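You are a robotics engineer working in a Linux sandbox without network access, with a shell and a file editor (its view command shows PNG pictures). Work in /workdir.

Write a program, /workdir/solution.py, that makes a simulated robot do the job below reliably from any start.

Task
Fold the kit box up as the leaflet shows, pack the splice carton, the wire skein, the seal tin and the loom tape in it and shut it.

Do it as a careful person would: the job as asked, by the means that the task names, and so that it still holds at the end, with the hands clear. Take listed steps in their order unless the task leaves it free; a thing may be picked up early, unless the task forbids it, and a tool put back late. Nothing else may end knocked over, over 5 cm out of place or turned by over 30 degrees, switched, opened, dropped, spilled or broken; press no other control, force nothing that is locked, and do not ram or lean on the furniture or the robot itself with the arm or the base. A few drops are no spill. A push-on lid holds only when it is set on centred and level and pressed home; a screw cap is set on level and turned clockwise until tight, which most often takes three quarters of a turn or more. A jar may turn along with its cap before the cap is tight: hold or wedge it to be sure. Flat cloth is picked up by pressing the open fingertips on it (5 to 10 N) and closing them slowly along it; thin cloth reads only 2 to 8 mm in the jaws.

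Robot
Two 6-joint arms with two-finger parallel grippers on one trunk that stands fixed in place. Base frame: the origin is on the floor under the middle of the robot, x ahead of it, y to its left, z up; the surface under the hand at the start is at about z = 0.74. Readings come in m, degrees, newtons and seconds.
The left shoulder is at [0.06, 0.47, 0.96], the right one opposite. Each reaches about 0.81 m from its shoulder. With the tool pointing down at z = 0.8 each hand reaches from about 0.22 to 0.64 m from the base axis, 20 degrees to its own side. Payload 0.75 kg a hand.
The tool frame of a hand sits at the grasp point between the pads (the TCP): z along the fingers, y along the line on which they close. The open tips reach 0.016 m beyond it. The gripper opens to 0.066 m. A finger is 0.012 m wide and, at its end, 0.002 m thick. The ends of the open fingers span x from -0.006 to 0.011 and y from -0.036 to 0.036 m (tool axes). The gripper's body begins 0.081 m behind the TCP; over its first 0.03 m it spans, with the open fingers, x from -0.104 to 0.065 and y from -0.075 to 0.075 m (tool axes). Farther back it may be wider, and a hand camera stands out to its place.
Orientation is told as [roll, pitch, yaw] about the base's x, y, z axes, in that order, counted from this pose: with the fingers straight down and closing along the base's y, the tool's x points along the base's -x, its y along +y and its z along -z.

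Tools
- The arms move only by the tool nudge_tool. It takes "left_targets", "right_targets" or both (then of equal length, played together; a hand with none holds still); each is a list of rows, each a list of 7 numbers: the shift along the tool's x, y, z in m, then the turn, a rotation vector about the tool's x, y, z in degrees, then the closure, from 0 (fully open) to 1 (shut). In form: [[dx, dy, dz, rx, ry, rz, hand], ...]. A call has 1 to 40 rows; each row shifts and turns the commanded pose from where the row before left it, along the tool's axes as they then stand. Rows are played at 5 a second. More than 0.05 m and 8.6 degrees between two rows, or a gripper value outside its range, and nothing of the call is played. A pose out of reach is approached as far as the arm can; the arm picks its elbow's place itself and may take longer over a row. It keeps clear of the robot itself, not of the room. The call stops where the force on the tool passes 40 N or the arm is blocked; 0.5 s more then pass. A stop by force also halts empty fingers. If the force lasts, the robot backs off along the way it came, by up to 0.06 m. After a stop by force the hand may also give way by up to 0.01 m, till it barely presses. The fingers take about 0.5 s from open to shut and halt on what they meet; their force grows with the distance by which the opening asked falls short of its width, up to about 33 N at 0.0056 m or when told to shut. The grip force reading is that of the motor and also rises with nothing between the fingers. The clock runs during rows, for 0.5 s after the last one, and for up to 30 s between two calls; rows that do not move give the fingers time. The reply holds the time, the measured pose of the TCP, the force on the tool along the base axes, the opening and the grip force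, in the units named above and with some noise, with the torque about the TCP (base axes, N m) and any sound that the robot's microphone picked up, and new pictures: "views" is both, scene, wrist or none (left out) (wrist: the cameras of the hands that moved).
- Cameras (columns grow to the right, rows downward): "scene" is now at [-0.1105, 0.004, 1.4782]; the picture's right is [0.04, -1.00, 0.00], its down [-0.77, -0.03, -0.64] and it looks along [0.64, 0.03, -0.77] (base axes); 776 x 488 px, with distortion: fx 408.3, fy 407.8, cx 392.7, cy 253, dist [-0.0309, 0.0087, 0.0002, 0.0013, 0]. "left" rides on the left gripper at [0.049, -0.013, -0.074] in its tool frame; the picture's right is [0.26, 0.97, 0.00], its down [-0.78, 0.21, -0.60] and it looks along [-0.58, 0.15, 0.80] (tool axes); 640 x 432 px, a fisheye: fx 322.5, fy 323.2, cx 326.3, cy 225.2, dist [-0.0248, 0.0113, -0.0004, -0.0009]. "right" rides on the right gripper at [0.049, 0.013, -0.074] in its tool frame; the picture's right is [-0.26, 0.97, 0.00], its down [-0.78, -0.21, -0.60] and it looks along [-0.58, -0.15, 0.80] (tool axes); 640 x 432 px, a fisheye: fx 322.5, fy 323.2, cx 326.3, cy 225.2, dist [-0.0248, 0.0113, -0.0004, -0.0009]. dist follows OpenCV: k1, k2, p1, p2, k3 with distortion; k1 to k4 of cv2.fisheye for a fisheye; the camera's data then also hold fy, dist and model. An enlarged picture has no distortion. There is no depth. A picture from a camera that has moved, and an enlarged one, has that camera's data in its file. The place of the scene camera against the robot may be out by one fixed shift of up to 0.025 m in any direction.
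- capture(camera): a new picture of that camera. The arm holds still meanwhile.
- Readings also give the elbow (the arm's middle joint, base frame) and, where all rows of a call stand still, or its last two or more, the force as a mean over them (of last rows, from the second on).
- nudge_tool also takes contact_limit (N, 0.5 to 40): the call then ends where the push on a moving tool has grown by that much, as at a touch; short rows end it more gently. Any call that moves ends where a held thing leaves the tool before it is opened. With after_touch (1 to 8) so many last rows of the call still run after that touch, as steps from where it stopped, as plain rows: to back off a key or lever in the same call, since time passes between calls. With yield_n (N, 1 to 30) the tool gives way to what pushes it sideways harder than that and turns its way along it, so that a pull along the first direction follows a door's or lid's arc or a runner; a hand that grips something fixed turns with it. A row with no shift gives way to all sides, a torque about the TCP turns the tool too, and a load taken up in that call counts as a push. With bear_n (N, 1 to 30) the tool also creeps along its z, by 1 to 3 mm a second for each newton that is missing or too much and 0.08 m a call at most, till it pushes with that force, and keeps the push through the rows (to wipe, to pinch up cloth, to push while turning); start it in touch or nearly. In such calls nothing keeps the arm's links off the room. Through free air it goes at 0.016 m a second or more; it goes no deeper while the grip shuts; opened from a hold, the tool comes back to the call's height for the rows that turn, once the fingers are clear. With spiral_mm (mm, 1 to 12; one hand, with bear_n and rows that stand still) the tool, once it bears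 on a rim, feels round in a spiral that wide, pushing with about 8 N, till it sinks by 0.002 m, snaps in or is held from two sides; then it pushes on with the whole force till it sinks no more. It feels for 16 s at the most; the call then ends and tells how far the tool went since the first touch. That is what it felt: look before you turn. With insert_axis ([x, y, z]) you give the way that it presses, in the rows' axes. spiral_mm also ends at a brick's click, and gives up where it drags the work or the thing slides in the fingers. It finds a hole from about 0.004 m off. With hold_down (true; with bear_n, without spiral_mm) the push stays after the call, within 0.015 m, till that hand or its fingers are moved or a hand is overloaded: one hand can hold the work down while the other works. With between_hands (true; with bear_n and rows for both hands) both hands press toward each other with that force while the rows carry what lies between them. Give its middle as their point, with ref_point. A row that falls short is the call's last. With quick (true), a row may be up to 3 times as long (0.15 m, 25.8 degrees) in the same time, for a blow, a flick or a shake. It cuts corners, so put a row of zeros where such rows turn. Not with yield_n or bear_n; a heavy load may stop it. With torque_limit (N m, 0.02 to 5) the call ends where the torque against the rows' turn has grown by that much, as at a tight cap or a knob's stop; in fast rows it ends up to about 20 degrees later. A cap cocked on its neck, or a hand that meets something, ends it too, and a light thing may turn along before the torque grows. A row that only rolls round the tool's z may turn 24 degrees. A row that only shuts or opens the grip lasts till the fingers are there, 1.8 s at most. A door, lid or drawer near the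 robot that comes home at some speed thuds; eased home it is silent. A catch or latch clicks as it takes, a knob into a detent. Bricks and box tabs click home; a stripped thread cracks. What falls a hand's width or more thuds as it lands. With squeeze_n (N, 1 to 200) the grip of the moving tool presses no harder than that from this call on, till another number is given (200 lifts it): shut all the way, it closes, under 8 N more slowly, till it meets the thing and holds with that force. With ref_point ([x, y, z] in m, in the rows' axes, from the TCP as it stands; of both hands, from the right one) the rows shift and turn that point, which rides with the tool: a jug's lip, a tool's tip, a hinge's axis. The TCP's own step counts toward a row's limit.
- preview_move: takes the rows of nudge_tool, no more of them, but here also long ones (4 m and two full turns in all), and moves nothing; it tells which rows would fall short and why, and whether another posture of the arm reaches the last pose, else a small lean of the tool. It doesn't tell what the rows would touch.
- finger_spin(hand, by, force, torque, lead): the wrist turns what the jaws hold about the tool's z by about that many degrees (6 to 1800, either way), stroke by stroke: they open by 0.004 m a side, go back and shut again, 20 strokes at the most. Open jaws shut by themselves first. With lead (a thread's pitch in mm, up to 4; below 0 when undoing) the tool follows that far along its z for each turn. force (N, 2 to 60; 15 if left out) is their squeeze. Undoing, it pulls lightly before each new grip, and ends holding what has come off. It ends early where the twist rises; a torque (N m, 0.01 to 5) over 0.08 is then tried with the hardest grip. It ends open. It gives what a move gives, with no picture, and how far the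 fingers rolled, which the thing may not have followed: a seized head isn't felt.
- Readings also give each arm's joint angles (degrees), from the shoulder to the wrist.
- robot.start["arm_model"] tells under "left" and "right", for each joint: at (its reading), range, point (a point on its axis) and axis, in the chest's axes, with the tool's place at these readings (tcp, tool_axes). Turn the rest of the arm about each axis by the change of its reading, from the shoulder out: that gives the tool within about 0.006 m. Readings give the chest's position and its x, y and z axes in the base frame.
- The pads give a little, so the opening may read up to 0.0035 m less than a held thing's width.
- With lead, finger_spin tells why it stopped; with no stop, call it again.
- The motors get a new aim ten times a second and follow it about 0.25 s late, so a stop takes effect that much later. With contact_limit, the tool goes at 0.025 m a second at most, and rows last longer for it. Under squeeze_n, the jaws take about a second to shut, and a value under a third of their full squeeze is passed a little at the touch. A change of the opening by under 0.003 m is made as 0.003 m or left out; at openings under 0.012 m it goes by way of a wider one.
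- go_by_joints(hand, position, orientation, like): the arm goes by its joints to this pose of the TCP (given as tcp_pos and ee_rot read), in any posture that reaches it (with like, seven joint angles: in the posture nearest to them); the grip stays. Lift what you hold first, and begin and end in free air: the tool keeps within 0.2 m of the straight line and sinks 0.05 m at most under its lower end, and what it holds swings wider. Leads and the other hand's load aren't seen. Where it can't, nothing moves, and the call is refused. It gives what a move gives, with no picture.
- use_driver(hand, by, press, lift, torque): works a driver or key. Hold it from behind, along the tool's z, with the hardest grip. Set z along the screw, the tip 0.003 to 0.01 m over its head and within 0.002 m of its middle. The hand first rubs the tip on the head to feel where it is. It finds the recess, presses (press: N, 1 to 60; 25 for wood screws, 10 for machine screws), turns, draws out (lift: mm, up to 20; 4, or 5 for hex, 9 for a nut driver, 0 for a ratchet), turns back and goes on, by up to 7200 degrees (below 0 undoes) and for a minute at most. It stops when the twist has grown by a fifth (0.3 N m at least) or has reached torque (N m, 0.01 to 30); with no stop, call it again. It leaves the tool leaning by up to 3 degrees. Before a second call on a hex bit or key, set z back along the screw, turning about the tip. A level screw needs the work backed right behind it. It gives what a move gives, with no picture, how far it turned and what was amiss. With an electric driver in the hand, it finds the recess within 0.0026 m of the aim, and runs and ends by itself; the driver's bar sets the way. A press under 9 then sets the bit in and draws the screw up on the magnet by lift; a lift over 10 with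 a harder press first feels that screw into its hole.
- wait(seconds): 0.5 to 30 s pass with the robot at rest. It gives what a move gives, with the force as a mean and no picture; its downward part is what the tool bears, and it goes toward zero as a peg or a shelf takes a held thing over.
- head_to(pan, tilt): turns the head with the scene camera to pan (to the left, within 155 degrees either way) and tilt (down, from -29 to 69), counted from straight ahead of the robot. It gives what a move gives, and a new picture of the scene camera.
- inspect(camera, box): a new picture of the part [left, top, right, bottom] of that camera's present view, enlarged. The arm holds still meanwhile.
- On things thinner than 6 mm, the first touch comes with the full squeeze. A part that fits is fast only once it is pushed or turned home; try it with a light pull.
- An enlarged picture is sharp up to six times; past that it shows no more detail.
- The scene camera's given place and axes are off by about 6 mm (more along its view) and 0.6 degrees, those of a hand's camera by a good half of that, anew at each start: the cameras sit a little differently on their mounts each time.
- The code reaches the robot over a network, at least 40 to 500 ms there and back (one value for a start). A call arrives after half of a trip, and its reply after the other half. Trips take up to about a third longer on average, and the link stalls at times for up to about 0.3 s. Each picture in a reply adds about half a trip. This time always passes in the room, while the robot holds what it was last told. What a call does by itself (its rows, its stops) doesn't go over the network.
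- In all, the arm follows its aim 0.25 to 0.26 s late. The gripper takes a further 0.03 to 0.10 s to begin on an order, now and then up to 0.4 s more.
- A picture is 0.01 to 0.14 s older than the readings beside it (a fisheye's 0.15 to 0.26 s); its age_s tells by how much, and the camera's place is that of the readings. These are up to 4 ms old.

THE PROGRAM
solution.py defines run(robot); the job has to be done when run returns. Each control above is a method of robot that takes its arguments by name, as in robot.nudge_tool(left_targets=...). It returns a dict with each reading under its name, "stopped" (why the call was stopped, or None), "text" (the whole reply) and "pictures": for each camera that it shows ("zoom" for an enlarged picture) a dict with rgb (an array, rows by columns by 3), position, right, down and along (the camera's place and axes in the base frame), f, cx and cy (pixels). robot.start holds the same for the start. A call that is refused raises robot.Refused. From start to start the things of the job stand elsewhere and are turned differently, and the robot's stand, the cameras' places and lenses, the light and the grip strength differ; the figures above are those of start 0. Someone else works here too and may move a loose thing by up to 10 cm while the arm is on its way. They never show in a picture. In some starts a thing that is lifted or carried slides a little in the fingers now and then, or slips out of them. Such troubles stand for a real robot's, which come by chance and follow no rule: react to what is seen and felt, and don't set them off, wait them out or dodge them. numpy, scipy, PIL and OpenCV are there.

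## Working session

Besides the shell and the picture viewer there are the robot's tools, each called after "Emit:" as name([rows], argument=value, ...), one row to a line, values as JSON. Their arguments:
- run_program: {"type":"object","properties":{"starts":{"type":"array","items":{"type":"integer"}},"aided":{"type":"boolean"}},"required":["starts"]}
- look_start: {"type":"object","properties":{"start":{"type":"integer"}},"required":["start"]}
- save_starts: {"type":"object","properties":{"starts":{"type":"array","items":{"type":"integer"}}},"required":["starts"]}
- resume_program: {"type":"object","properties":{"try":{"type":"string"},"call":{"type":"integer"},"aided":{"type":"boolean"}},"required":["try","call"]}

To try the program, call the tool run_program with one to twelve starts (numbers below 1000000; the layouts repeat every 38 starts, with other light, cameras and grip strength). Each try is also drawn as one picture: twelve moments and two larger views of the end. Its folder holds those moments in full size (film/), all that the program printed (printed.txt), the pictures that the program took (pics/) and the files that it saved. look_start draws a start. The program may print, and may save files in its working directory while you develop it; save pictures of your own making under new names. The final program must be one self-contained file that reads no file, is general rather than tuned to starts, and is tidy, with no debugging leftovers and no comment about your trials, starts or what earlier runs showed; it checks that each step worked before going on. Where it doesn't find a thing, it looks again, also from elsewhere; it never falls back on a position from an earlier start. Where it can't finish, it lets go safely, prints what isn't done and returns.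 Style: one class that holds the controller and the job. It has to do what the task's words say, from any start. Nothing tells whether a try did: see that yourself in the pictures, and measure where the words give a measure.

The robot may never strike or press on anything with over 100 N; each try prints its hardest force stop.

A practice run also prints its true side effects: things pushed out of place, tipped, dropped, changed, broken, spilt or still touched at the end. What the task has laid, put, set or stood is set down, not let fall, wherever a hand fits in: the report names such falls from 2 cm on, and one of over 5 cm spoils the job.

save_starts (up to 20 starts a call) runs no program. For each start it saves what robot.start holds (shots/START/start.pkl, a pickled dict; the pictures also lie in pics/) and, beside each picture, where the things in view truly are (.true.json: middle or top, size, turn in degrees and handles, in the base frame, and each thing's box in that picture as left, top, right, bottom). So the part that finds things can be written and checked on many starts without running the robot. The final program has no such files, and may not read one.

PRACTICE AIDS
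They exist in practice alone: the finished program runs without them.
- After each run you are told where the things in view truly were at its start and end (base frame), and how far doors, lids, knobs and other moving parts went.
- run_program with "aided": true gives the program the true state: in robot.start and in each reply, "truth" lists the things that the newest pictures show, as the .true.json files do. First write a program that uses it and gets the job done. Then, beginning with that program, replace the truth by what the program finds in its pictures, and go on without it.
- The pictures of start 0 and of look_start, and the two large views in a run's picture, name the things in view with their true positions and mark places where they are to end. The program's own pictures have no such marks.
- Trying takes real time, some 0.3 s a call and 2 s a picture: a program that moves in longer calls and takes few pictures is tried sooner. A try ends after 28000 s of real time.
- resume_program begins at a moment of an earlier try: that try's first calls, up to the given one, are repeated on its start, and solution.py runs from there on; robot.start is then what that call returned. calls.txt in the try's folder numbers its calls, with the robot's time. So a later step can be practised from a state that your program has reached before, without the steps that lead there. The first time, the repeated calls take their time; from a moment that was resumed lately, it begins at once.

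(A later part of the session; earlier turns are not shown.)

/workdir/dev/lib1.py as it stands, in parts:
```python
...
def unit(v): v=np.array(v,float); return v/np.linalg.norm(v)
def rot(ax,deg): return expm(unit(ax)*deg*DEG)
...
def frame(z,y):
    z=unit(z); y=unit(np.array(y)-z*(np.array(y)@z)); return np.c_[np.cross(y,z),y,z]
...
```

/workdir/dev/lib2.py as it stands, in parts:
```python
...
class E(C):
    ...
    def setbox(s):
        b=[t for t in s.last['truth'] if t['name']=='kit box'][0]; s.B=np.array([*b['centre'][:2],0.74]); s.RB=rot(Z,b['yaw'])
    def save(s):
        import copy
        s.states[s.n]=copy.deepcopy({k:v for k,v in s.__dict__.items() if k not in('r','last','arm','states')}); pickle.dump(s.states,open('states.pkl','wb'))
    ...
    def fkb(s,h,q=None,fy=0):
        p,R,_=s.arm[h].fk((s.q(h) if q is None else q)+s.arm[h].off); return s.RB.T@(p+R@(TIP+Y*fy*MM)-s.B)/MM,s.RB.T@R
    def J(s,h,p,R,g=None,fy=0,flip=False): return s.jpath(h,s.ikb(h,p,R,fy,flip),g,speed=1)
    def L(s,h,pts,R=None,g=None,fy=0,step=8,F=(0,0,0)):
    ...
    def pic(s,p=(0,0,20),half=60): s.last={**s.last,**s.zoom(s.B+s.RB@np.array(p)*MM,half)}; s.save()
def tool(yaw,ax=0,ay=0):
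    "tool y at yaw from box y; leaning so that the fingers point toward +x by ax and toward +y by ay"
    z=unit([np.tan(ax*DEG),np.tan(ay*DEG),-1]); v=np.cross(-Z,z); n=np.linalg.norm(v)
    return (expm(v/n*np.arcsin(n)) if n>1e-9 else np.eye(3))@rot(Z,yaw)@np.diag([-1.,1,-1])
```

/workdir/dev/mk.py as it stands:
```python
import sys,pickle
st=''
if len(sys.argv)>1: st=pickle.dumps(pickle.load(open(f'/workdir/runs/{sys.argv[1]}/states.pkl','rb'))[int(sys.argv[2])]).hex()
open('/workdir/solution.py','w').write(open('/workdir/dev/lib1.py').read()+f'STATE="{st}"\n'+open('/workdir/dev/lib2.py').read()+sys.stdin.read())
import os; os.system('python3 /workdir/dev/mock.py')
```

View /workdir/dev/m.png

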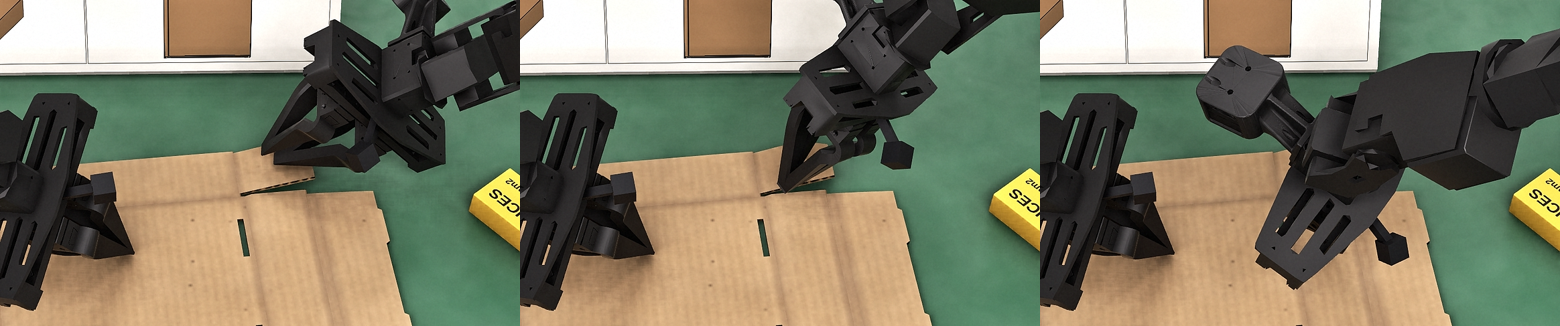

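```bash
cd /workdir; python3 dev/mk.py 023_start23 23 <<'E'
def run(robot):
    import io,contextlib
    c=E(robot); l,r=H
    def do(*a,**k):
        with contextlib.redirect_stdout(io.StringIO()): c.do('',*a,**k)
    def ang(): return ([t['now'] for t in c.last['truth'] if t['name']=='kit box right front ear']+[-9])[0]
    def wait(t): c.last=robot.wait(seconds=t); c.n+=1
    fy=-33; x=114
    arc=lambda a,rad=42:[x,-91-rad*np.cos(a*DEG)-3*np.sin(a*DEG),4+rad*np.sin(a*DEG)-3*np.cos(a*DEG)]
    do(0,right=c.L(r,[[x,-165,12],[x,-135,12]],tool(0,10,32),fy=fy),fy=fy); a0=15
    for a,t in [(70,0),(70,0),(70,3),(70,15),(90,0),(90,10),(120,0),(120,10),(150,0),(150,10)]:
        do(0,right=c.L(r,[arc(t) for t in np.linspace(a0,a,7)[1:]],fy=fy,step=6),fy=fy); o=[ang()]
        if t: wait(t); o.append(ang())
        a0=max(12,0.69*(a-19)-18)
        do(0,right=c.L(r,[arc(t) for t in np.linspace(a,a0,7)[1:]],fy=fy,step=8),fy=fy); o+=['->',ang()]; wait(5); o.append(ang())
        print(c.n,a,t,*o,'finger at',a0)
    wait(30); print(ang()); wait(30); print(ang())
E
```

```text
mock ok
```

Emit:
resume_program(try="runs/023_start23", call=23, aided=true)

```text
start 23: the program ran to its end; ended at 281 s after 38 calls; force stops 0; side effects: rk box is still touched; picture: runs/024_start23/film.png
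truly, at the start (base frame, m): kit box middle [0.432, -0.057, 0.741], turned -1.0 degrees; splice carton middle [0.453, -0.357, 0.75], turned 33.0 degrees; kit box inside top [0.432, -0.056, 0.743], turned -1.0 degrees; wire skein middle [0.481, 0.477, 0.749], turned 26.0 degrees; seal tin middle [0.55, -0.429, 0.749], turned 114.0 degrees; loom tape middle [0.636, -0.446, 0.749], turned 163.0 degrees; kit box left back ear middle [0.319, 0.066, 0.741], turned to 0.0 degrees (shut 90.0, open 0.0); kit box back wall middle [0.435, 0.063, 0.741], turned to -0.0 degrees (shut 90.0, open 0.0); kit box left side middle [0.316, -0.054, 0.741], turned to 0.0 degrees (shut 90.0, open 0.0); kit box inner wall middle [0.427, -0.232, 0.741], turned to 0.0 degrees (shut 90.0, open 0.0); kit box left lid wing middle [0.332, 0.185, 0.741], turned to 0.0 degrees (shut 90.0, open 0.0); kit box wall top middle [0.428, -0.206, 0.741], turned to -0.0 degrees (shut 90.0, open 0.0); kit box lid middle [0.438, 0.179, 0.741], turned to 0.0 degrees (shut 90.0, open 0.0); kit box left front ear middle [0.313, -0.177, 0.741], turned to -0.0 degrees (shut 90.0, open 0.0); kit box front wall middle [0.429, -0.178, 0.741], turned to -0.0 degrees (shut 90.0, open 0.0); kit box right back ear middle [0.55, 0.06, 0.741], turned to 0.0 degrees (shut 90.0, open 0.0)
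truly, at the end (base frame, m): kit box middle [0.413, -0.052, 0.741], turned -1.0 degrees; splice carton middle [0.453, -0.357, 0.75], turned 33.0 degrees; kit box inside top [0.413, -0.05, 0.743], turned -1.0 degrees; wire skein middle [0.481, 0.477, 0.749], turned 26.0 degrees; seal tin middle [0.55, -0.429, 0.749], turned 114.0 degrees; loom tape middle [0.636, -0.446, 0.749], turned 163.0 degrees; kit box right front ear middle [0.527, -0.148, 0.771], turned to 86.7 degrees (shut 90.0, open 0.0); kit box right side middle [0.528, -0.053, 0.741], turned to 0.0 degrees (shut 90.0, open 0.0); kit box back wall middle [0.414, 0.069, 0.741], turned to 0.0 degrees (shut 90.0, open 0.0); kit box right back ear middle [0.529, 0.067, 0.742], turned to 0.0 degrees (shut 90.0, open 0.0); kit box front wall middle [0.411, -0.173, 0.742], turned to 0.0 degrees (shut 90.0, open 0.0); kit box wall top middle [0.411, -0.2, 0.742], turned to -0.0 degrees (shut 90.0, open 0.0); kit box inner wall middle [0.411, -0.227, 0.742], turned to -0.0 degrees (shut 90.0, open 0.0); kit box left side middle [0.297, -0.051, 0.742], turned to 0.0 degrees (shut 90.0, open 0.0); kit box left back ear middle [0.298, 0.07, 0.742], turned to 0.0 degrees (shut 90.0, open 0.0); kit box left front ear middle [0.296, -0.173, 0.742], turned to 0.0 degrees (shut 90.0, open 0.0)
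truly, parts that move: kit box left back ear turns from 90 (shut) to 0 (open) degrees: 0 at the start, 0 to 0 on the way, 0 at the end; kit box back wall turns from 90 (shut) to 0 (open) degrees: -0 at the start, -0 to -0 on the way, 0 at the end; kit box left side turns from 90 (shut) to 0 (open) degrees: 0 at the start, 0 to 0 on the way, 0 at the end; kit box inner wall turns from 90 (shut) to 0 (open) degrees: 0 at the start, 0 to 0 on the way, -0 at the end; kit box left lid wing turns from 90 (shut) to 0 (open) degrees: 0 at the start, 0 to 0 on the way, 0 at the end; kit box wall top turns from 90 (shut) to 0 (open) degrees: -0 at the start, -0 to -0 on the way, -0 at the end; kit box lid turns from 90 (shut) to 0 (open) degrees: 0 at the start, 0 to 0 on the way, 0 at the end; kit box left front ear turns from 90 (shut) to 0 (open) degrees: -0 at the start, -0 to -0 on the way, 0 at the end
27 70 0 55.4 -> 25.5 25.5 finger at 17.189999999999998
30 70 0 55.9 -> 27.1 27.1 finger at 17.189999999999998
34 70 3 58.5 60.0 -> 31.9 31.9 finger at 17.189999999999998
38 70 15 58.0 62.1 -> 34.5 34.5 finger at 17.189999999999998
41 90 0 81.1 -> 38.7 38.7 finger at 30.989999999999995
45 90 10 78.8 80.3 -> 45.3 45.3 finger at 30.989999999999995
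48 120 0 109.2 -> 54.4 54.4 finger at 51.69
52 120 10 111.0 112.7 -> 65.8 65.8 finger at 51.69
55 150 0 143.7 -> 75.4 75.4 finger at 72.38999999999999
59 150 10 143.8 145.7 -> 86.8 86.8 finger at 72.38999999999999
86.8
86.7
```

```bash
cd /workdir; python3 dev/mk.py 024_start23 58 <<'E'
def run(robot):
    c=E(robot); l,r=H
    def wait(t): c.last=robot.wait(seconds=t); c.n+=1
    c.setbox(); e=87
    def pose(s,e,rad,b):
        Rs=rot(Y,-s); d=np.array([0,-np.cos(e*DEG),np.sin(e*DEG)]); n=Rs@[0,np.sin(e*DEG),np.cos(e*DEG)]
        p=np.array([91.5,0,1.4])+Rs@(np.array([30,-91,0])+rad*d); b=np.array(b,float); b=unit(b-n*(b@n))
        return p,frame(-b,n)
    b=[-.15,0,1]
    c.do('out',1,right=c.L(r,[114,-125,75],fy=-33))
    p,R=pose(0,e,70,b); c.do('pre',1,right=c.L(r,p,R,0.5))
    p,R=pose(0,e,30,b); c.do('on',1,right=c.L(r,p,R,0.5))
    c.do('pinch',0,right=c.L(r,[p]*6,R,1),squeeze_n=20)
    for s in (10,20,30,45,60,75,90,105):
        p,R=pose(s,e,30,b); t=np.cross(p-[91.5,0,1.4],Y); c.do(f's{s}',0,right=c.L(r,[p]*3,R,1,F=200*t/(t@t)))
        if s in (45,105): c.pic((100,-100,20),45)
    wait(8)
    for s in (105,90,75,60,45):
        p,R=pose(s,e,30,b); c.do(f's{s}',0,right=c.L(r,[p]*3,R,1))
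    c.do('open',0,right=c.L(r,[p,p,p,p+[0,0,40]],R,0.5))
E
```

```text
mock ok
```

Emit:
resume_program(try="runs/024_start23", call=58, aided=true)

```text
start 23: the program ran to its end; ended at 252 s after 21 calls; force stops 0; side effects: rk box is still touched; picture: runs/025_start23/film.png
truly, at the start (base frame, m): kit box middle [0.432, -0.057, 0.741], turned -1.0 degrees; splice carton middle [0.453, -0.357, 0.75], turned 33.0 degrees; kit box inside top [0.432, -0.056, 0.743], turned -1.0 degrees; wire skein middle [0.481, 0.477, 0.749], turned 26.0 degrees; seal tin middle [0.55, -0.429, 0.749], turned 114.0 degrees; loom tape middle [0.636, -0.446, 0.749], turned 163.0 degrees; kit box left back ear middle [0.319, 0.066, 0.741], turned to 0.0 degrees (shut 90.0, open 0.0); kit box back wall middle [0.435, 0.063, 0.741], turned to -0.0 degrees (shut 90.0, open 0.0); kit box left side middle [0.316, -0.054, 0.741], turned to 0.0 degrees (shut 90.0, open 0.0); kit box inner wall middle [0.427, -0.232, 0.741], turned to 0.0 degrees (shut 90.0, open 0.0); kit box left lid wing middle [0.332, 0.185, 0.741], turned to 0.0 degrees (shut 90.0, open 0.0); kit box wall top middle [0.428, -0.206, 0.741], turned to -0.0 degrees (shut 90.0, open 0.0); kit box lid middle [0.438, 0.179, 0.741], turned to 0.0 degrees (shut 90.0, open 0.0); kit box left front ear middle [0.313, -0.177, 0.741], turned to -0.0 degrees (shut 90.0, open 0.0); kit box front wall middle [0.429, -0.178, 0.741], turned to -0.0 degrees (shut 90.0, open 0.0); kit box right back ear middle [0.55, 0.06, 0.741], turned to 0.0 degrees (shut 90.0, open 0.0)
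truly, at the end (base frame, m): kit box middle [0.401, -0.054, 0.741], turned -6.0 degrees; splice carton middle [0.453, -0.357, 0.75], turned 33.0 degrees; kit box inside top [0.402, -0.052, 0.743], turned -6.0 degrees; wire skein middle [0.481, 0.477, 0.749], turned 26.0 degrees; seal tin middle [0.55, -0.429, 0.749], turned 114.0 degrees; loom tape middle [0.636, -0.446, 0.749], turned 163.0 degrees; kit box right front ear middle [0.502, -0.16, 0.773], turned to 86.8 degrees (shut 90.0, open 0.0); kit box right side middle [0.516, -0.066, 0.744], turned to 6.7 degrees (shut 90.0, open 0.0); kit box back wall middle [0.414, 0.066, 0.741], turned to 0.0 degrees (shut 90.0, open 0.0); kit box right back ear middle [0.529, 0.053, 0.744], turned to 0.0 degrees (shut 90.0, open 0.0); kit box front wall middle [0.388, -0.174, 0.742], turned to 0.0 degrees (shut 90.0, open 0.0); kit box wall top middle [0.385, -0.201, 0.742], turned to -0.0 degrees (shut 90.0, open 0.0); kit box left side middle [0.286, -0.042, 0.742], turned to 0.0 degrees (shut 90.0, open 0.0); kit box inner wall middle [0.383, -0.228, 0.742], turned to -0.0 degrees (shut 90.0, open 0.0); kit box left back ear middle [0.3, 0.078, 0.742], turned to 0.0 degrees (shut 90.0, open 0.0); kit box left front ear middle [0.273, -0.163, 0.742], turned to 0.0 degrees (shut 90.0, open 0.0)
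truly, parts that move: kit box left back ear turns from 90 (shut) to 0 (open) degrees: 0 at the start, 0 to 0 on the way, 0 at the end; kit box back wall turns from 90 (shut) to 0 (open) degrees: -0 at the start, -0 to -0 on the way, 0 at the end; kit box left side turns from 90 (shut) to 0 (open) degrees: 0 at the start, 0 to 0 on the way, 0 at the end; kit box inner wall turns from 90 (shut) to 0 (open) degrees: 0 at the start, 0 to 0 on the way, -0 at the end; kit box left lid wing turns from 90 (shut) to 0 (open) degrees: 0 at the start, 0 to 0 on the way, 0 at the end; kit box wall top turns from 90 (shut) to 0 (open) degrees: -0 at the start, -0 to -0 on the way, -0 at the end; kit box lid turns from 90 (shut) to 0 (open) degrees: 0 at the start, 0 to 0 on the way, 0 at the end; kit box left front ear turns from 90 (shut) to 0 (open) degrees: -0 at the start, -0 to -0 on the way, 0 at the end
59 out  r [109.5 -97.4  88.4] e[-3  0 -4] F[ 4  1 -2] g66 q5=44 |  | [0 0 1] -1 0
60 pre  r [122.3 -94.2  73.6] e[1 0 2] F[-4 -3  0] g33 q5=65 |  | [0 0 1] -1 0
61 on  r [124.2 -92.6  35.3] e[3 0 4] F[0 0 1] g33 q5=60 |  | [0 0 1] -1 0
62 pinch  r [122.3 -90.8  30.4] e[ 1  2 -1] F[2 1 4] g2 q5=60 |  | [0 0 1] -1 0
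63 s10  r [118.7 -92.7  31.2] e[ 3  0 -5] F[11  3 -4] g2 q5=60 | Sf=3 | [-1  0  1] -1 0
64 s20  r [113.4 -94.9  32.4] e[ 4 -2 -7] F[11  4 -4] g2 q5=59 | Sf=6 | [-3 -1  1] -2 0
65 s30  r [107.  -97.9  33.7] e[ 4 -5 -9] F[12  3 -5] g2 q5=59 | Sf=9 | [-6 -1  1] -3 0
66 s45  r [  98.  -101.9   34.8] e[ 6 -9 -9] F[14  2 -5] g2 q5=58 | Sf=12 | [-9 -2  1] -5 0
68 s60  r [  91.6 -105.3   35.1] e[ 11 -13  -7] F[14  2 -4] g2 q5=57 | Sf=14 | [-12  -3   1] -6 0
69 s75  r [  85.6 -108.4   35.9] e[ 15 -16  -2] F[16  2 -1] g3 q5=56 | Sf=16 | [-14  -3   1] -7 0
70 s90  r [  83.5 -109.4   36.5] e[ 22 -17   5] F[16  1  4] g3 q5=55 | Sf=17 | [-15  -3   1] -8 0
71 s105  r [  83.4 -109.    36.7] e[ 29 -16  14] F[14 -1 19] g3 q5=54 | FEf=88 | [-15  -3   1] -8 0
74 s105  r [  82.5 -108.7   36.5] e[ 28 -16  14] F[ 8 -2  2] g3 q5=54 | Sf=18 | [-15  -3   1] -8 0
75 s90  r [  79.3 -108.5   37.2] e[ 18 -16   6] F[ 7 -2 -6] g3 q5=55 | Sf=21 | [-16  -3   1] -8 0
76 s75  r [  80.  -107.5   37.2] e[ 10 -15  -1] F[-2 -6  0] g3 q5=56 | FEf=89 Sf=20 | [-16  -3   1] -8 0
77 s60  r [  84.3 -104.9   36.5] e[  4 -12  -6] F[-6 -7 -2] g3 q5=57 | FEf=91 Sf=17 | [-14  -3   1] -8 0
78 s45  r [  90.9 -102.5   35.8] e[ -1 -10  -8] F[-6 -6 -2] g3 q5=58 | FEf=90 Sf=15 | [-12  -2   1] -6 0
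79 open  r [ 91.2 -95.7  78.2] e[ 0 -3 -6] F[ 0  0 -2] g33 q5=63 | FEf=87 Sf=7 | [-12  -2   1] -6 0
```

```bash
cd /workdir; python3 dev/mk.py 025_start23 62 <<'E'
def run(robot):
    c=E(robot); l,r=H
    def wait(t): c.last=robot.wait(seconds=t); c.n+=1
    p0,R0=c.fkb(r,c.goal[r]); h=np.array([91.5,0,1.4])
    for s in (15,30,42,42,25):
        Rs=rot(Y,-s); c.do(f's{s}',0,right=c.L(r,[h+Rs@(p0-h)]*8,Rs@R0,1))
    p,R=c.fkb(r,c.goal[r])
    c.do('open',0,right=c.L(r,[p,p,p,p+[0,0,50]],R,0.5)); y=-55; fy=33; RR=tool(-90,-8,25)
    c.setbox()
    c.do('up',1,left=c.L(l,[[40,0,15],[0,-40,15],[0,-40,8]],tool(60,20,-35)))
    c.do('press',0,left=c.L(l,[[0,-40,2]]*2,F=[[0,0,0],[0,0,-17]]))
    c.setbox()
    c.do('pre',1,right=c.J(r,[155,y,90],RR,0,fy),fy=fy)
    c.do('down',1,right=c.L(r,[155,y,8],RR,0,fy),fy=fy)
    def F(a,n,t): return [-n*np.cos(a*DEG)-t*np.sin(a*DEG),0,-n*np.sin(a*DEG)+t*np.cos(a*DEG)]
    for x,z in [(134,8),(126,13),(118,19),(108,26),(100,33)]:
        c.do('in',0,right=c.L(r,[[x,y,z]]*6,fy=fy,F=[-4,0,2]),left=c.L(l,[0,-40,2],F=[3,0,-17]),fy=fy)
    c.pic((100,-40,20),45)
    arc=lambda a,rad=38:[95+rad*np.cos(a*DEG),y,4+rad*np.sin(a*DEG)]
    for a in (90,105,120,135,150,165):
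        c.do(f'arc{a}',0,right=c.L(r,[arc(a)]*6,tool(-90,(a-90)/3,25),fy=fy,step=5,F=F(a,0,4)),fy=fy)
    wait(8)
    c.pic((100,-40,20),45)
    for a in (165,150,135,120,105,90,70):
        c.do(f'arc{a}',0,right=c.L(r,[arc(a)],fy=fy,step=5,F=F(a,0,0)),fy=fy)
E
```

```text
mock okWARN 84 right [ 42.  40. 103.  14.   8. 117.]
WARN 87 right [ 42.  39. 102.  14.   7. 117.]
WARN 88 right [ 41.  38. 101.  11.   9. 119.]
WARN 89 right [ 41.  37. 100.  10.  11. 119.]
WARN 90 right [ 40.  37.  99.  10.  13. 119.]
WARN 91 right [ 40.  38.  98.  11.  14. 118.]
```

Emit:
resume_program(try="runs/025_start23", call=62, aided=true)

```text
start 23: the program ran to its end; ended at 293 s after 31 calls; force stops 0; side effects: rk box is still touched; rk box right side is still touched; picture: runs/026_start23/film.png
truly, at the start (base frame, m): kit box middle [0.432, -0.057, 0.741], turned -1.0 degrees; splice carton middle [0.453, -0.357, 0.75], turned 33.0 degrees; kit box inside top [0.432, -0.056, 0.743], turned -1.0 degrees; wire skein middle [0.481, 0.477, 0.749], turned 26.0 degrees; seal tin middle [0.55, -0.429, 0.749], turned 114.0 degrees; loom tape middle [0.636, -0.446, 0.749], turned 163.0 degrees; kit box left back ear middle [0.319, 0.066, 0.741], turned to 0.0 degrees (shut 90.0, open 0.0); kit box back wall middle [0.435, 0.063, 0.741], turned to -0.0 degrees (shut 90.0, open 0.0); kit box left side middle [0.316, -0.054, 0.741], turned to 0.0 degrees (shut 90.0, open 0.0); kit box inner wall middle [0.427, -0.232, 0.741], turned to 0.0 degrees (shut 90.0, open 0.0); kit box left lid wing middle [0.332, 0.185, 0.741], turned to 0.0 degrees (shut 90.0, open 0.0); kit box wall top middle [0.428, -0.206, 0.741], turned to -0.0 degrees (shut 90.0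, open 0.0); kit box lid middle [0.438, 0.179, 0.741], turned to 0.0 degrees (shut 90.0, open 0.0); kit box left front ear middle [0.313, -0.177, 0.741], turned to -0.0 degrees (shut 90.0, open 0.0); kit box front wall middle [0.429, -0.178, 0.741], turned to -0.0 degrees (shut 90.0, open 0.0); kit box right back ear middle [0.55, 0.06, 0.741], turned to 0.0 degrees (shut 90.0, open 0.0)
truly, at the end (base frame, m): kit box middle [0.399, -0.045, 0.741], turned -6.0 degrees; splice carton middle [0.453, -0.357, 0.75], turned 33.0 degrees; kit box inside top [0.4, -0.043, 0.743], turned -6.0 degrees; seal tin middle [0.55, -0.429, 0.749], turned 114.0 degrees; loom tape middle [0.636, -0.446, 0.749], turned 163.0 degrees; kit box right front ear middle [0.468, -0.155, 0.776], turned to 70.0 degrees (shut 90.0, open 0.0); kit box right side middle [0.502, -0.055, 0.763], turned to 61.3 degrees (shut 90.0, open 0.0); kit box front wall middle [0.387, -0.165, 0.741], turned to -0.0 degrees (shut 90.0, open 0.0); kit box wall top middle [0.385, -0.192, 0.742], turned to 0.0 degrees (shut 90.0, open 0.0); kit box left side middle [0.284, -0.033, 0.742], turned to 0.1 degrees (shut 90.0, open 0.0); kit box inner wall middle [0.382, -0.219, 0.742], turned to 0.0 degrees (shut 90.0, open 0.0); kit box left front ear middle [0.272, -0.155, 0.742], turned to 0.0 degrees (shut 90.0, open 0.0); kit box back wall middle [0.411, 0.075, 0.741], turned to 0.0 degrees (shut 90.0, open 0.0); kit box right back ear middle [0.514, 0.065, 0.763], turned to 0.0 degrees (shut 90.0, open 0.0); kit box left back ear middle [0.296, 0.086, 0.742], turned to 0.0 degrees (shut 90.0, open 0.0); kit box lid middle [0.423, 0.19, 0.741], turned to -0.0 degrees (shut 90.0, open 0.0)
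truly, parts that move: kit box left back ear turns from 90 (shut) to 0 (open) degrees: 0 at the start, 0 to 0 on the way, 0 at the end; kit box back wall turns from 90 (shut) to 0 (open) degrees: -0 at the start, -0 to -0 on the way, 0 at the end; kit box left side turns from 90 (shut) to 0 (open) degrees: 0 at the start, 0 to 0.1 on the way, 0.1 at the end; kit box inner wall turns from 90 (shut) to 0 (open) degrees: 0 at the start, 0 to 0 on the way, 0 at the end; kit box left lid wing turns from 90 (shut) to 0 (open) degrees: 0 at the start, 0 to 0 on the way, 0 at the end; kit box wall top turns from 90 (shut) to 0 (open) degrees: -0 at the start, -0 to -0 on the way, 0 at the end; kit box lid turns from 90 (shut) to 0 (open) degrees: 0 at the start, 0 to 0 on the way, -0 at the end; kit box left front ear turns from 90 (shut) to 0 (open) degrees: -0 at the start, -0 to -0 on the way, 0 at the end
s42  r [ 95.  -95.4  40.2] e[ 1 -3 -4] F[ 2  2 -1] g2 q5=36 |  | [-2  0  1] -1 0
67 s25  r [106.1 -94.5  38.2] e[ 0 -2 -3] F[-2 -1 -3] g2 q5=32 | Sf=23 | [-2  0  1] -1 0
68 open  r [106.1 -94.3  86.8] e[ 0 -2 -4] F[ 0  0 -2] g33 q5=37 | Sf=20 | [-2  0  1] -1 0
69 up  l [  0.2 -39.1   7.6] e[0 1 0] F[-2  3  1] g0 q5=16 |  | [-3  5  2] -1 0
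70 press  l [  0.4 -39.9   1. ] e[ 0  0 -1] F[ 4 -6 24] g0 q5=16 |  | [-3  5  1] -1 0
71 pre  r [155.7 -54.9  88.5] e[ 1  0 -1] F[-4 -2 -1] g66 q5=75 |  | [-1  0  1] -1 0
72 down  r [158.1 -53.5  11.4] e[3 1 3] F[-1  0  1] g66 q5=67 | FEf=73 | [-1  0  1] -1 0
73 in  l [-24.  -28.2 -16.1] e[ 2  1 -1] F[ 0 -7 17] g0 q5=15 r [134.2 -53.4   7.3] e[ 0  2 -1] F[10  3  0] g66 q5=62 | FEf=70 Sf=23 | [-2  5  1] -1 0
74 in  l [-24.2 -28.1 -16.1] e[ 2  1 -1] F[ 0 -5 17] g0 q5=15 r [129.7 -53.7  15.2] e[4 1 2] F[12  4  0] g66 q5=61 | Sf=34 | [-2  5  1] -1 0
75 in  l [-24.3 -28.  -16.1] e[ 1  1 -1] F[-1 -6 19] g0 q5=15 r [123.  -53.8  23.3] e[5 1 4] F[11  3  1] g66 q5=60 | Sf=47 | [-2  5  1] -1 0
76 in  l [-24.2 -28.1 -16.1] e[ 2  1 -1] F[-1 -6 18] g0 q5=15 r [110.6 -54.8  29. ] e[3 0 3] F[10  2  1] g66 q5=59 | Sf=64 | [-2  5  1] -1 0
77 in  l [-24.2 -28.1 -16.2] e[ 2  1 -1] F[ 0 -6 19] g0 q5=15 r [100.2 -55.1  32. ] e[ 0  0 -1] F[ 8  1 -1] g66 q5=59 | Sf=78 | [-2  5  1] -1 0
79 arc90  r [ 90.6 -56.   33. ] e[-4 -1 -9] F[12  5 -6] g66 q5=47 | Sf=92 | [-3  5  1] -2 0
80 arc105  r [ 85.9 -61.6  33.4] e[ 1 -7 -7] F[13  4 -5] g66 q5=39 |  | [-5  4  1] -3 0
81 arc120  r [ 83.1 -66.1  33.3] e[  7 -11  -4] F[14  3 -4] g66 q5=30 |  | [-7  2  1] -5 0
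82 arc135  r [ 82.2 -68.6  33.3] e[ 14 -14   2] F[14  3 -1] g66 q5=22 |  | [-9  2  1] -6 0
83 arc150  r [ 84.2 -69.1  33.5] e[ 22 -14  11] F[13  1 12] g66 q5=13 |  | [-9  2  1] -6 0
84 arc165  r [ 87.  -70.7  34. ] e[ 29 -16  20] F[ 6 -7 28] g66 q5=6 |  | [-9  2  1] -6 0
87 arc165  r [ 86.8 -70.3  33.8] e[ 29 -15  20] F[ 3 -6 12] g66 q5=6 |  | [-9  2  1] -6 0
88 arc150  r [ 86.3 -69.5  33.5] e[ 24 -15  10] F[ 6 -3  6] g66 q5=7 |  | [-9  2  1] -6 0
89 arc135  r [ 85.8 -69.6  33.2] e[ 18 -15   2] F[ 9  0 -1] g66 q5=9 |  | [-9  2  1] -6 0
90 arc120  r [ 85.7 -69.3  33. ] e[ 10 -14  -4] F[ 2 -2 -2] g66 q5=10 |  | [-9  2  1] -6 0
91 arc105  r [ 89.5 -63.7  37.5] e[ 4 -9 -3] F[-1 -3  0] g66 q5=12 | Sf=87 | [-9  2  1] -6 0
92 arc90  r [ 96.9 -60.2  40.5] e[ 2 -5 -2] F[ 0 -2  1] g66 q5=13 | Sf=77 | [-9  2  1] -6 0
93 arc70  r [107.7 -58.6  37.9] e[ 0 -4 -2] F[-2 -3  2] g66 q5=14 | Sf=61 | [-9  2  1] -6 0
```

```bash
cd /workdir; cat >> dev/lib2.py <<'E'
import io,contextlib
def quiet(c,*a,**k):
    with contextlib.redirect_stdout(io.StringIO()): c.do('',*a,**k)
def wait(c,t): c.last=c.r.wait(seconds=t); c.n+=1; c.save()
def holdF(c,h,F): return [(c.goal[h],c.grip[h],c.F[h]+(c.RB@F-c.F[h])*t) for t in (.5,1)]
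E
python3 dev/mk.py 022_start23 9 <<'E'
def run(robot):
    c=E(robot); l,r=H; y=-50; fy=33; RR=tool(-90,-10,30); N=11
    c.setbox()
    for z in (25,12): quiet(c,1,right=c.L(r,[147,y,z],RR,fy=fy),fy=fy)
    quiet(c,0,right=c.L(r,[146,y,4],RR,fy=fy,F=[0,0,-1]),fy=fy); z0=c.fkb(r,fy=fy)[0][2]
    quiet(c,0,right=c.L(r,[142,y,z0],fy=fy,F=[-5,0,-1]),fy=fy); p0=c.fkb(r,fy=fy)[0]
    c.do('load',0,right=c.L(r,p0,fy=fy,F=[-N,0,-1]),left=holdF(c,l,[N-4,0,-17]),fy=fy); p0=c.fkb(r,fy=fy)[0]
    def F(a,n,t): return [-n*np.cos(a*DEG)-t*np.sin(a*DEG),0,-n*np.sin(a*DEG)+t*np.cos(a*DEG)]
    for a in (5,10,15,20,25,30,35,40,45):
        p=c.fkb(r,fy=fy)[0]; now=np.arcsin(np.clip((p[2]-p0[2])/48,0,1))/DEG
        if p[0]<p0[0]-48+48*np.cos(now*DEG)-20: return
        c.do(f'a{a}',0,right=c.L(r,[p[0]+48*(np.cos(a*DEG)-np.cos(now*DEG)),p0[1],p0[2]+48*np.sin(a*DEG)],fy=fy,F=F(a,N,min(4,a/4))),fy=fy)
    wait(c,4); p=c.fkb(r,fy=fy)[0]
    c.do('back',0,right=c.L(r,[p+[2,0,-3],p+[15,0,-5],[155,y,30]],fy=fy),left=holdF(c,l,[0,0,-17]),fy=fy)
    c.setbox()
    c.do('down',1,right=c.L(r,[150,y,9],RR,0,fy),fy=fy)
    c.do('in',0,right=c.L(r,[[x,y,z] for x,z in [(134,9),(126,13),(118,19),(108,26),(100,33)]],fy=fy,F=[-4,0,2],step=4),left=holdF(c,l,[3,0,-17]),fy=fy)
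    arc=lambda a,rad=38:[95+rad*np.cos(a*DEG),y,5+rad*np.sin(a*DEG)]
    for a in (90,110,130,150,165):
        c.do(f'arc{a}',0,right=c.L(r,[arc(a)]*4,tool(-90,-10,25),fy=fy,step=5,F=F(a,0,6)),fy=fy)
    wait(c,8)
    for a in (165,150,130,110,90,70):
        c.do(f'arc{a}',0,right=c.L(r,[arc(a)],fy=fy,step=5,F=F(a,0,0)),fy=fy)
E
```

```text
mock ok
```

Emit:
resume_program(try="runs/022_start23", call=9, aided=true)

```text
start 23: the program ran to its end; ended at 43 s after 11 calls; force stops 0; side effects: rk box is still touched; picture: runs/027_start23/film.png
truly, at the start (base frame, m): kit box middle [0.432, -0.057, 0.741], turned -1.0 degrees; splice carton middle [0.453, -0.357, 0.75], turned 33.0 degrees; kit box inside top [0.432, -0.056, 0.743], turned -1.0 degrees; wire skein middle [0.481, 0.477, 0.749], turned 26.0 degrees; seal tin middle [0.55, -0.429, 0.749], turned 114.0 degrees; loom tape middle [0.636, -0.446, 0.749], turned 163.0 degrees; kit box left back ear middle [0.319, 0.066, 0.741], turned to 0.0 degrees (shut 90.0, open 0.0); kit box back wall middle [0.435, 0.063, 0.741], turned to -0.0 degrees (shut 90.0, open 0.0); kit box left side middle [0.316, -0.054, 0.741], turned to 0.0 degrees (shut 90.0, open 0.0); kit box inner wall middle [0.427, -0.232, 0.741], turned to 0.0 degrees (shut 90.0, open 0.0); kit box left lid wing middle [0.332, 0.185, 0.741], turned to 0.0 degrees (shut 90.0, open 0.0); kit box wall top middle [0.428, -0.206, 0.741], turned to -0.0 degrees (shut 90.0, open 0.0); kit box lid middle [0.438, 0.179, 0.741], turned to 0.0 degrees (shut 90.0, open 0.0); kit box left front ear middle [0.313, -0.177, 0.741], turned to -0.0 degrees (shut 90.0, open 0.0); kit box front wall middle [0.429, -0.178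, 0.741], turned to -0.0 degrees (shut 90.0, open 0.0); kit box right back ear middle [0.55, 0.06, 0.741], turned to 0.0 degrees (shut 90.0, open 0.0)
truly, at the end (base frame, m): kit box middle [0.416, -0.05, 0.741], turned -2.0 degrees; splice carton middle [0.453, -0.357, 0.75], turned 33.0 degrees; kit box inside top [0.416, -0.048, 0.743], turned -2.0 degrees; seal tin middle [0.55, -0.429, 0.749], turned 114.0 degrees; loom tape middle [0.636, -0.446, 0.749], turned 163.0 degrees; kit box right side middle [0.531, -0.054, 0.742], turned to 0.1 degrees (shut 90.0, open 0.0); kit box front wall middle [0.411, -0.17, 0.742], turned to 0.1 degrees (shut 90.0, open 0.0); kit box left side middle [0.3, -0.045, 0.742], turned to 0.0 degrees (shut 90.0, open 0.0); kit box right front ear middle [0.526, -0.177, 0.742], turned to 0.0 degrees (shut 90.0, open 0.0); kit box wall top middle [0.409, -0.198, 0.742], turned to -0.0 degrees (shut 90.0, open 0.0); kit box left front ear middle [0.295, -0.167, 0.742], turned to 0.0 degrees (shut 90.0, open 0.0); kit box inner wall middle [0.408, -0.224, 0.742], turned to -0.0 degrees (shut 90.0, open 0.0); kit box back wall middle [0.421, 0.071, 0.741], turned to 0.0 degrees (shut 90.0, open 0.0); kit box right back ear middle [0.536, 0.066, 0.742], turned to 0.1 degrees (shut 90.0, open 0.0); kit box left back ear middle [0.305, 0.075, 0.742], turned to 0.0 degrees (shut 90.0, open 0.0); kit box lid middle [0.426, 0.187, 0.741], turned to -0.0 degrees (shut 90.0, open 0.0)
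truly, parts that move: kit box left back ear turns from 90 (shut) to 0 (open) degrees: 0 at the start, 0 to 0 on the way, 0 at the end; kit box back wall turns from 90 (shut) to 0 (open) degrees: -0 at the start, -0 to -0 on the way, 0 at the end; kit box left side turns from 90 (shut) to 0 (open) degrees: 0 at the start, 0 to 0 on the way, 0 at the end; kit box inner wall turns from 90 (shut) to 0 (open) degrees: 0 at the start, 0 to 0 on the way, -0 at the end; kit box left lid wing turns from 90 (shut) to 0 (open) degrees: 0 at the start, 0 to 0 on the way, 0 at the end; kit box wall top turns from 90 (shut) to 0 (open) degrees: -0 at the start, -0 to -0 on the way, -0 at the end; kit box lid turns from 90 (shut) to 0 (open) degrees: 0 at the start, 0 to 0 on the way, -0 at the end; kit box left front ear turns from 90 (shut) to 0 (open) degrees: -0 at the start, -0 to -0 on the way, 0 at the end
14 load  l [-46.8 -30.4  -9.4] e[ 1  1 -1] F[-9 -2 16] g0 q5=37 r [142.8 -51.3   5.3] e[ 0 -1  0] F[16 -3  6] g66 q5=65 |  | [0 0 1] -1 0
15 a5  r [140.7 -51.6   5.2] e[-2  0 -4] F[18  2 -2] g66 q5=65 |  | [-1  0  1] -2 0
16 a10  r [140.3 -51.7   8.9] e[ 0  0 -5] F[21  2 -2] g66 q5=65 | Sf=5 | [-1  0  1] -2 0
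17 a15  r [138.8 -52.5  13.3] e[ 0 -1 -4] F[22  2 -3] g66 q5=65 | Sf=10 | [-2  0  1] -2 0
18 a20  r [137.7 -53.2  15.4] e[ 1 -2 -6] F[22  2 -3] g66 q5=65 | Sf=12 | [-2  0  1] -2 0
19 a25  r [132.8 -55.6  16.6] e[-1 -4 -9] F[20  2 -3] g66 q5=65 |  | [-6  0  1] -3 0
20 a30  r [ 75.  -14.2   7.8] e[-53  37 -22] F[ 3  3 -2] g66 q5=64 | Sf=0 | [1 5 1] -2 0
```

```bash
cd /workdir; python3 dev/mk.py 023_start23 19 <<'E'
def run(robot):
    c=E(robot); l,r=H; fy=-33
    p=c.fkb(r,fy=fy)[0]
    c.do('back',0,right=c.L(r,[p,p+[0,-20,0]],fy=fy),fy=fy); c.setbox()
    e=42; R=rot(Y,-5)@rot(X,90-e)@tool(0); hinge=np.array([91.5,0,1.4]); d=np.array([0,-np.cos(e*DEG),np.sin(e*DEG)])
    c.do('pre',1,right=c.L(r,[[122,-170,25],[122,-165,7]],R,0.6,fy=-13),fy=-13)
    c.do('under',1,right=c.L(r,[122,-140,7],R,0.6,fy=-13),fy=-13)
    p0=np.array([122,-91,2])+22*d
    c.do('on',0,right=c.L(r,p0,R,0.6))
    c.do('pinch',0,right=c.L(r,[p0]*5,R,1))
    for s in (20,40,40,22):
        Rs=rot(Y,-s); c.do(f's{s}',0,right=c.L(r,[hinge+Rs@(p0-hinge)]*6,Rs@R,1))
    p,R=c.fkb(r,c.goal[r])
    c.do('open',0,right=c.L(r,[p,p,p,p-55*R[:,2]],R,0.4)); y=-45; fy=33; RR=tool(-90,-8,25)
    c.setbox()
    quiet(c,1,left=c.L(l,[[40,0,15],[0,-40,15],[0,-40,8]],tool(60,5,-30)))
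    quiet(c,0,left=c.L(l,[[0,-40,2]]*2,F=[[0,0,0],[0,0,-14]]))
    c.setbox()
    c.do('pre',1,right=c.J(r,[160,y,80],RR,0,fy),fy=fy)
    c.do('down',1,right=c.L(r,[150,y,8],RR,0,fy),fy=fy)
    def F(a,n,t): return [-n*np.cos(a*DEG)-t*np.sin(a*DEG),0,-n*np.sin(a*DEG)+t*np.cos(a*DEG)]
    c.do('in',0,right=c.L(r,[[x,y,z] for x,z in [(134,9),(126,13),(118,19),(108,26),(100,33)]],fy=fy,F=[-4,0,2],step=4),left=holdF(c,l,[3,0,-14]),fy=fy)
    arc=lambda a,rad=38:[95+rad*np.cos(a*DEG),y,5+rad*np.sin(a*DEG)]
    for a in (90,110,130,150,165):
        c.do(f'arc{a}',0,right=c.L(r,[arc(a)]*4,fy=fy,step=5,F=F(a,0,5)),fy=fy)
    wait(c,8)
    for a in (165,130,90,70):
        c.do(f'arc{a}',0,right=c.L(r,[arc(a)],fy=fy,step=5,F=F(a,0,0)),fy=fy)
E
```

```text
mock okWARN 31 left [53. 68. 47. 18. 44. 96.]
WARN 35 left [51. 67. 46. 18. 44. 96.]
```

Emit:
resume_program(try="runs/023_start23", call=19, aided=true)

```text
start 23: the program ran to its end; ended at 119 s after 26 calls; force stops 0; side effects: rk box is still touched; rk box right side is still touched; picture: runs/028_start23/film.png
truly, at the start (base frame, m): kit box middle [0.432, -0.057, 0.741], turned -1.0 degrees; splice carton middle [0.453, -0.357, 0.75], turned 33.0 degrees; kit box inside top [0.432, -0.056, 0.743], turned -1.0 degrees; wire skein middle [0.481, 0.477, 0.749], turned 26.0 degrees; seal tin middle [0.55, -0.429, 0.749], turned 114.0 degrees; loom tape middle [0.636, -0.446, 0.749], turned 163.0 degrees; kit box left back ear middle [0.319, 0.066, 0.741], turned to 0.0 degrees (shut 90.0, open 0.0); kit box back wall middle [0.435, 0.063, 0.741], turned to -0.0 degrees (shut 90.0, open 0.0); kit box left side middle [0.316, -0.054, 0.741], turned to 0.0 degrees (shut 90.0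, open 0.0); kit box inner wall middle [0.427, -0.232, 0.741], turned to 0.0 degrees (shut 90.0, open 0.0); kit box left lid wing middle [0.332, 0.185, 0.741], turned to 0.0 degrees (shut 90.0, open 0.0); kit box wall top middle [0.428, -0.206, 0.741], turned to -0.0 degrees (shut 90.0, open 0.0); kit box lid middle [0.438, 0.179, 0.741], turned to 0.0 degrees (shut 90.0, open 0.0); kit box left front ear middle [0.313, -0.177, 0.741], turned to -0.0 degrees (shut 90.0, open 0.0); kit box front wall middle [0.429, -0.178, 0.741], turned to -0.0 degrees (shut 90.0, open 0.0); kit box right back ear middle [0.55, 0.06, 0.741], turned to 0.0 degrees (shut 90.0, open 0.0)
truly, at the end (base frame, m): kit box middle [0.401, -0.052, 0.741], turned -4.0 degrees; splice carton middle [0.453, -0.357, 0.75], turned 33.0 degrees; kit box inside top [0.401, -0.05, 0.743], turned -4.0 degrees; seal tin middle [0.55, -0.429, 0.749], turned 114.0 degrees; loom tape middle [0.636, -0.446, 0.749], turned 163.0 degrees; kit box right side middle [0.503, -0.059, 0.763], turned to 63.3 degrees (shut 90.0, open 0.0); kit box right front ear middle [0.485, -0.179, 0.768], turned to 20.2 degrees (shut 90.0, open 0.0); kit box front wall middle [0.392, -0.172, 0.741], turned to 0.0 degrees (shut 90.0, open 0.0); kit box wall top middle [0.39, -0.199, 0.741], turned to -0.0 degrees (shut 90.0, open 0.0); kit box left side middle [0.286, -0.043, 0.742], turned to 0.0 degrees (shut 90.0, open 0.0); kit box inner wall middle [0.388, -0.226, 0.742], turned to 0.0 degrees (shut 90.0, open 0.0); kit box left front ear middle [0.277, -0.165, 0.742], turned to 0.0 degrees (shut 90.0, open 0.0); kit box back wall middle [0.41, 0.069, 0.741], turned to 0.0 degrees (shut 90.0, open 0.0); kit box right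 back ear middle [0.512, 0.061, 0.763], turned to 0.0 degrees (shut 90.0, open 0.0); kit box left back ear middle [0.295, 0.077, 0.742], turned to 0.0 degrees (shut 90.0, open 0.0); leaflet middle [0.749, -0.048, 0.873], turned -96.0 degrees
truly, parts that move: kit box left back ear turns from 90 (shut) to 0 (open) degrees: 0 at the start, 0 to 0 on the way, 0 at the end; kit box back wall turns from 90 (shut) to 0 (open) degrees: -0 at the start, -0 to -0 on the way, 0 at the end; kit box left side turns from 90 (shut) to 0 (open) degrees: 0 at the start, 0 to 0 on the way, 0 at the end; kit box inner wall turns from 90 (shut) to 0 (open) degrees: 0 at the start, 0 to 0 on the way, 0 at the end; kit box left lid wing turns from 90 (shut) to 0 (open) degrees: 0 at the start, 0 to 0 on the way, 0 at the end; kit box wall top turns from 90 (shut) to 0 (open) degrees: -0 at the start, -0 to -0 on the way, -0 at the end; kit box lid turns from 90 (shut) to 0 (open) degrees: 0 at the start, 0 to 0 on the way, 0 at the end; kit box left front ear turns from 90 (shut) to 0 (open) degrees: -0 at the start, -0 to -0 on the way, 0 at the end
20 back  r [ 112.2 -161.8   29.5] e[-2  0 -3] F[ 4  2 -2] g66 q5=40 | FEf=9 | [0 1 1] -1 0
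21 pre  r [ 124.  -165.9    7.6] e[ 2 -1  1] F[-3 -1  1] g26 q5=53 |  | [0 0 1] -1 0
22 under  r [ 122.5 -141.     6.5] e[ 1 -1  0] F[-3 -1  2] g26 q5=52 | FEf=10 | [0 0 1] -1 0
23 on  r [ 123.4 -108.4   15.5] e[ 1 -1 -1] F[-3 -2  1] g26 q5=50 | FEf=23 | [0 0 1] -1 0
24 pinch  r [ 123.8 -105.3   18.4] e[2 2 2] F[-6 -4  7] g2 q5=50 | FEf=40 | [0 0 1] -1 0
25 s20  r [ 116.3 -106.6   26.4] e[1 1 0] F[ 5  3 -2] g2 q5=39 | FEf=41 Sf=20 | [0 0 1] -1 0
26 s40  r [ 105.1 -108.4   31.8] e[ 0 -1 -1] F[2 1 0] g2 q5=43 | Sf=40 | [-1 -1  1] -1 0
27 s40  r [ 105.1 -108.4   31.9] e[ 0 -1 -1] F[1 2 0] g2 q5=43 |  | [-1 -1  1] -1 0
28 s22  r [ 114.  -107.6   27.2] e[0 0 0] F[-4 -2  3] g2 q5=39 | Sf=22 | [-1 -1  1] -1 0
29 open  r [  95.3 -147.1   57.3] e[-2  1 -3] F[ 3  1 -3] g40 q5=41 | FEf=22 Sf=20 | [-1 -1  1] -1 0
33 pre  r [159.3 -45.3  79.3] e[-1  0 -1] F[-4 -3  1] g66 q5=76 |  | [0 0 1] -1 0
34 down  r [151.1 -44.9   8.5] e[1 0 0] F[-1  0  1] g66 q5=66 |  | [0 0 1] -1 0
35 in  l [-26.2 -31.   -9.2] e[-2  0 -1] F[-3 -1 16] g0 q5=39 r [101.1 -44.1  33.1] e[1 1 0] F[8 3 0] g66 q5=59 | Sf=81 | [0 0 1] -1 0
36 arc90  r [ 91.9 -45.3  33.6] e[-3  0 -9] F[13  4 -5] g66 q5=59 | Sf=95 | [0 0 1] -1 0
37 arc110  r [ 87.  -50.2  34.6] e[ 5 -5 -6] F[14  3 -3] g66 q5=57 |  | [-4 -2  1] -3 0
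38 arc130  r [ 84.3 -53.1  34.5] e[14 -8  0] F[16  2 -1] g66 q5=55 |  | [-5 -3  2] -4 0
39 arc150  r [ 84.4 -53.7  34.3] e[22 -9 10] F[13  1 11] g66 q5=53 |  | [-6 -3  1] -4 0
40 arc165  r [ 84.7 -55.   27.9] e[ 26 -10  13] F[15  3 11] g66 q5=51 |  | [-6 -3  1] -4 0
42 arc165  r [ 84.1 -55.5  27.2] e[ 26 -10  12] F[ 9  2 -2] g66 q5=51 | FEf=20 | [-6 -3  1] -4 0
43 arc130  r [ 82.7 -55.8  34.5] e[ 12 -11   0] F[ 3 -2 -4] g66 q5=55 |  | [-7 -4  1] -4 0
44 arc90  r [ 97.5 -47.7  40.7] e[ 3 -3 -2] F[-2 -3 -1] g66 q5=59 | Sf=76 | [-7 -4  1] -4 0
45 arc70  r [107.9 -45.3  39.3] e[ 0  0 -1] F[-3 -2  0] g66 q5=61 | Sf=63 | [-7 -4  1] -4 0
```

```bash
cd /workdir; python3 dev/mk.py 028_start23 45 <<'E'
def run(robot):
    c=E(robot); l,r=H; fy=33
    c.do('back',0,right=c.L(r,[[135,-45,35],[135,-45,80]],fy=fy),left=holdF(c,l,[0,0,-14]),fy=fy); c.setbox()
    hinge=np.array([91.5,0,1.4])
    def pose(s,e,u=20):
        Re=rot(X,-e); Rs=rot(Y,-s); return hinge+Rs@(np.array([0,-91,0])+Re@[u,-25,0]),Rs@Re@rot(Y,90)@tool(-90,0,15)
    c.do('pre',1,right=c.L(r,*pose(75,20,65),0.3))
    c.do('on',0,right=c.L(r,*pose(75,20),0.3))
    p,R=pose(80,20); c.do('pinch',0,right=c.L(r,[p]*6,R,1))
    for s,e in [(88,10),(88,-20),(88,-20),(88,-20),(95,-3),(105,-3),(120,-3),(135,-3),(135,-3),(135,-3),(80,0)]:
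        p,R=pose(s,e); c.do(f'{s},{e}',0,right=c.L(r,[p]*6,R,1)); print(c.last['right_torque'])
    c.do('open',0,right=c.L(r,[p,p,p,p-55*R[:,2]],R,0.2))
E
```

```text
mock okWARN 56 right [ 35.  37. 101. -25.  12. 140.]
WARN 57 right [  39.   39.  110. -138.   22.  252.]
WARN 58 right [  39.   39.  110. -138.   22.  252.]
WARN 59 right [  39.   39.  110. -138.   22.  252.]
WARN 60 right [ 35.  38. 100. -23.  13. 139.]
```

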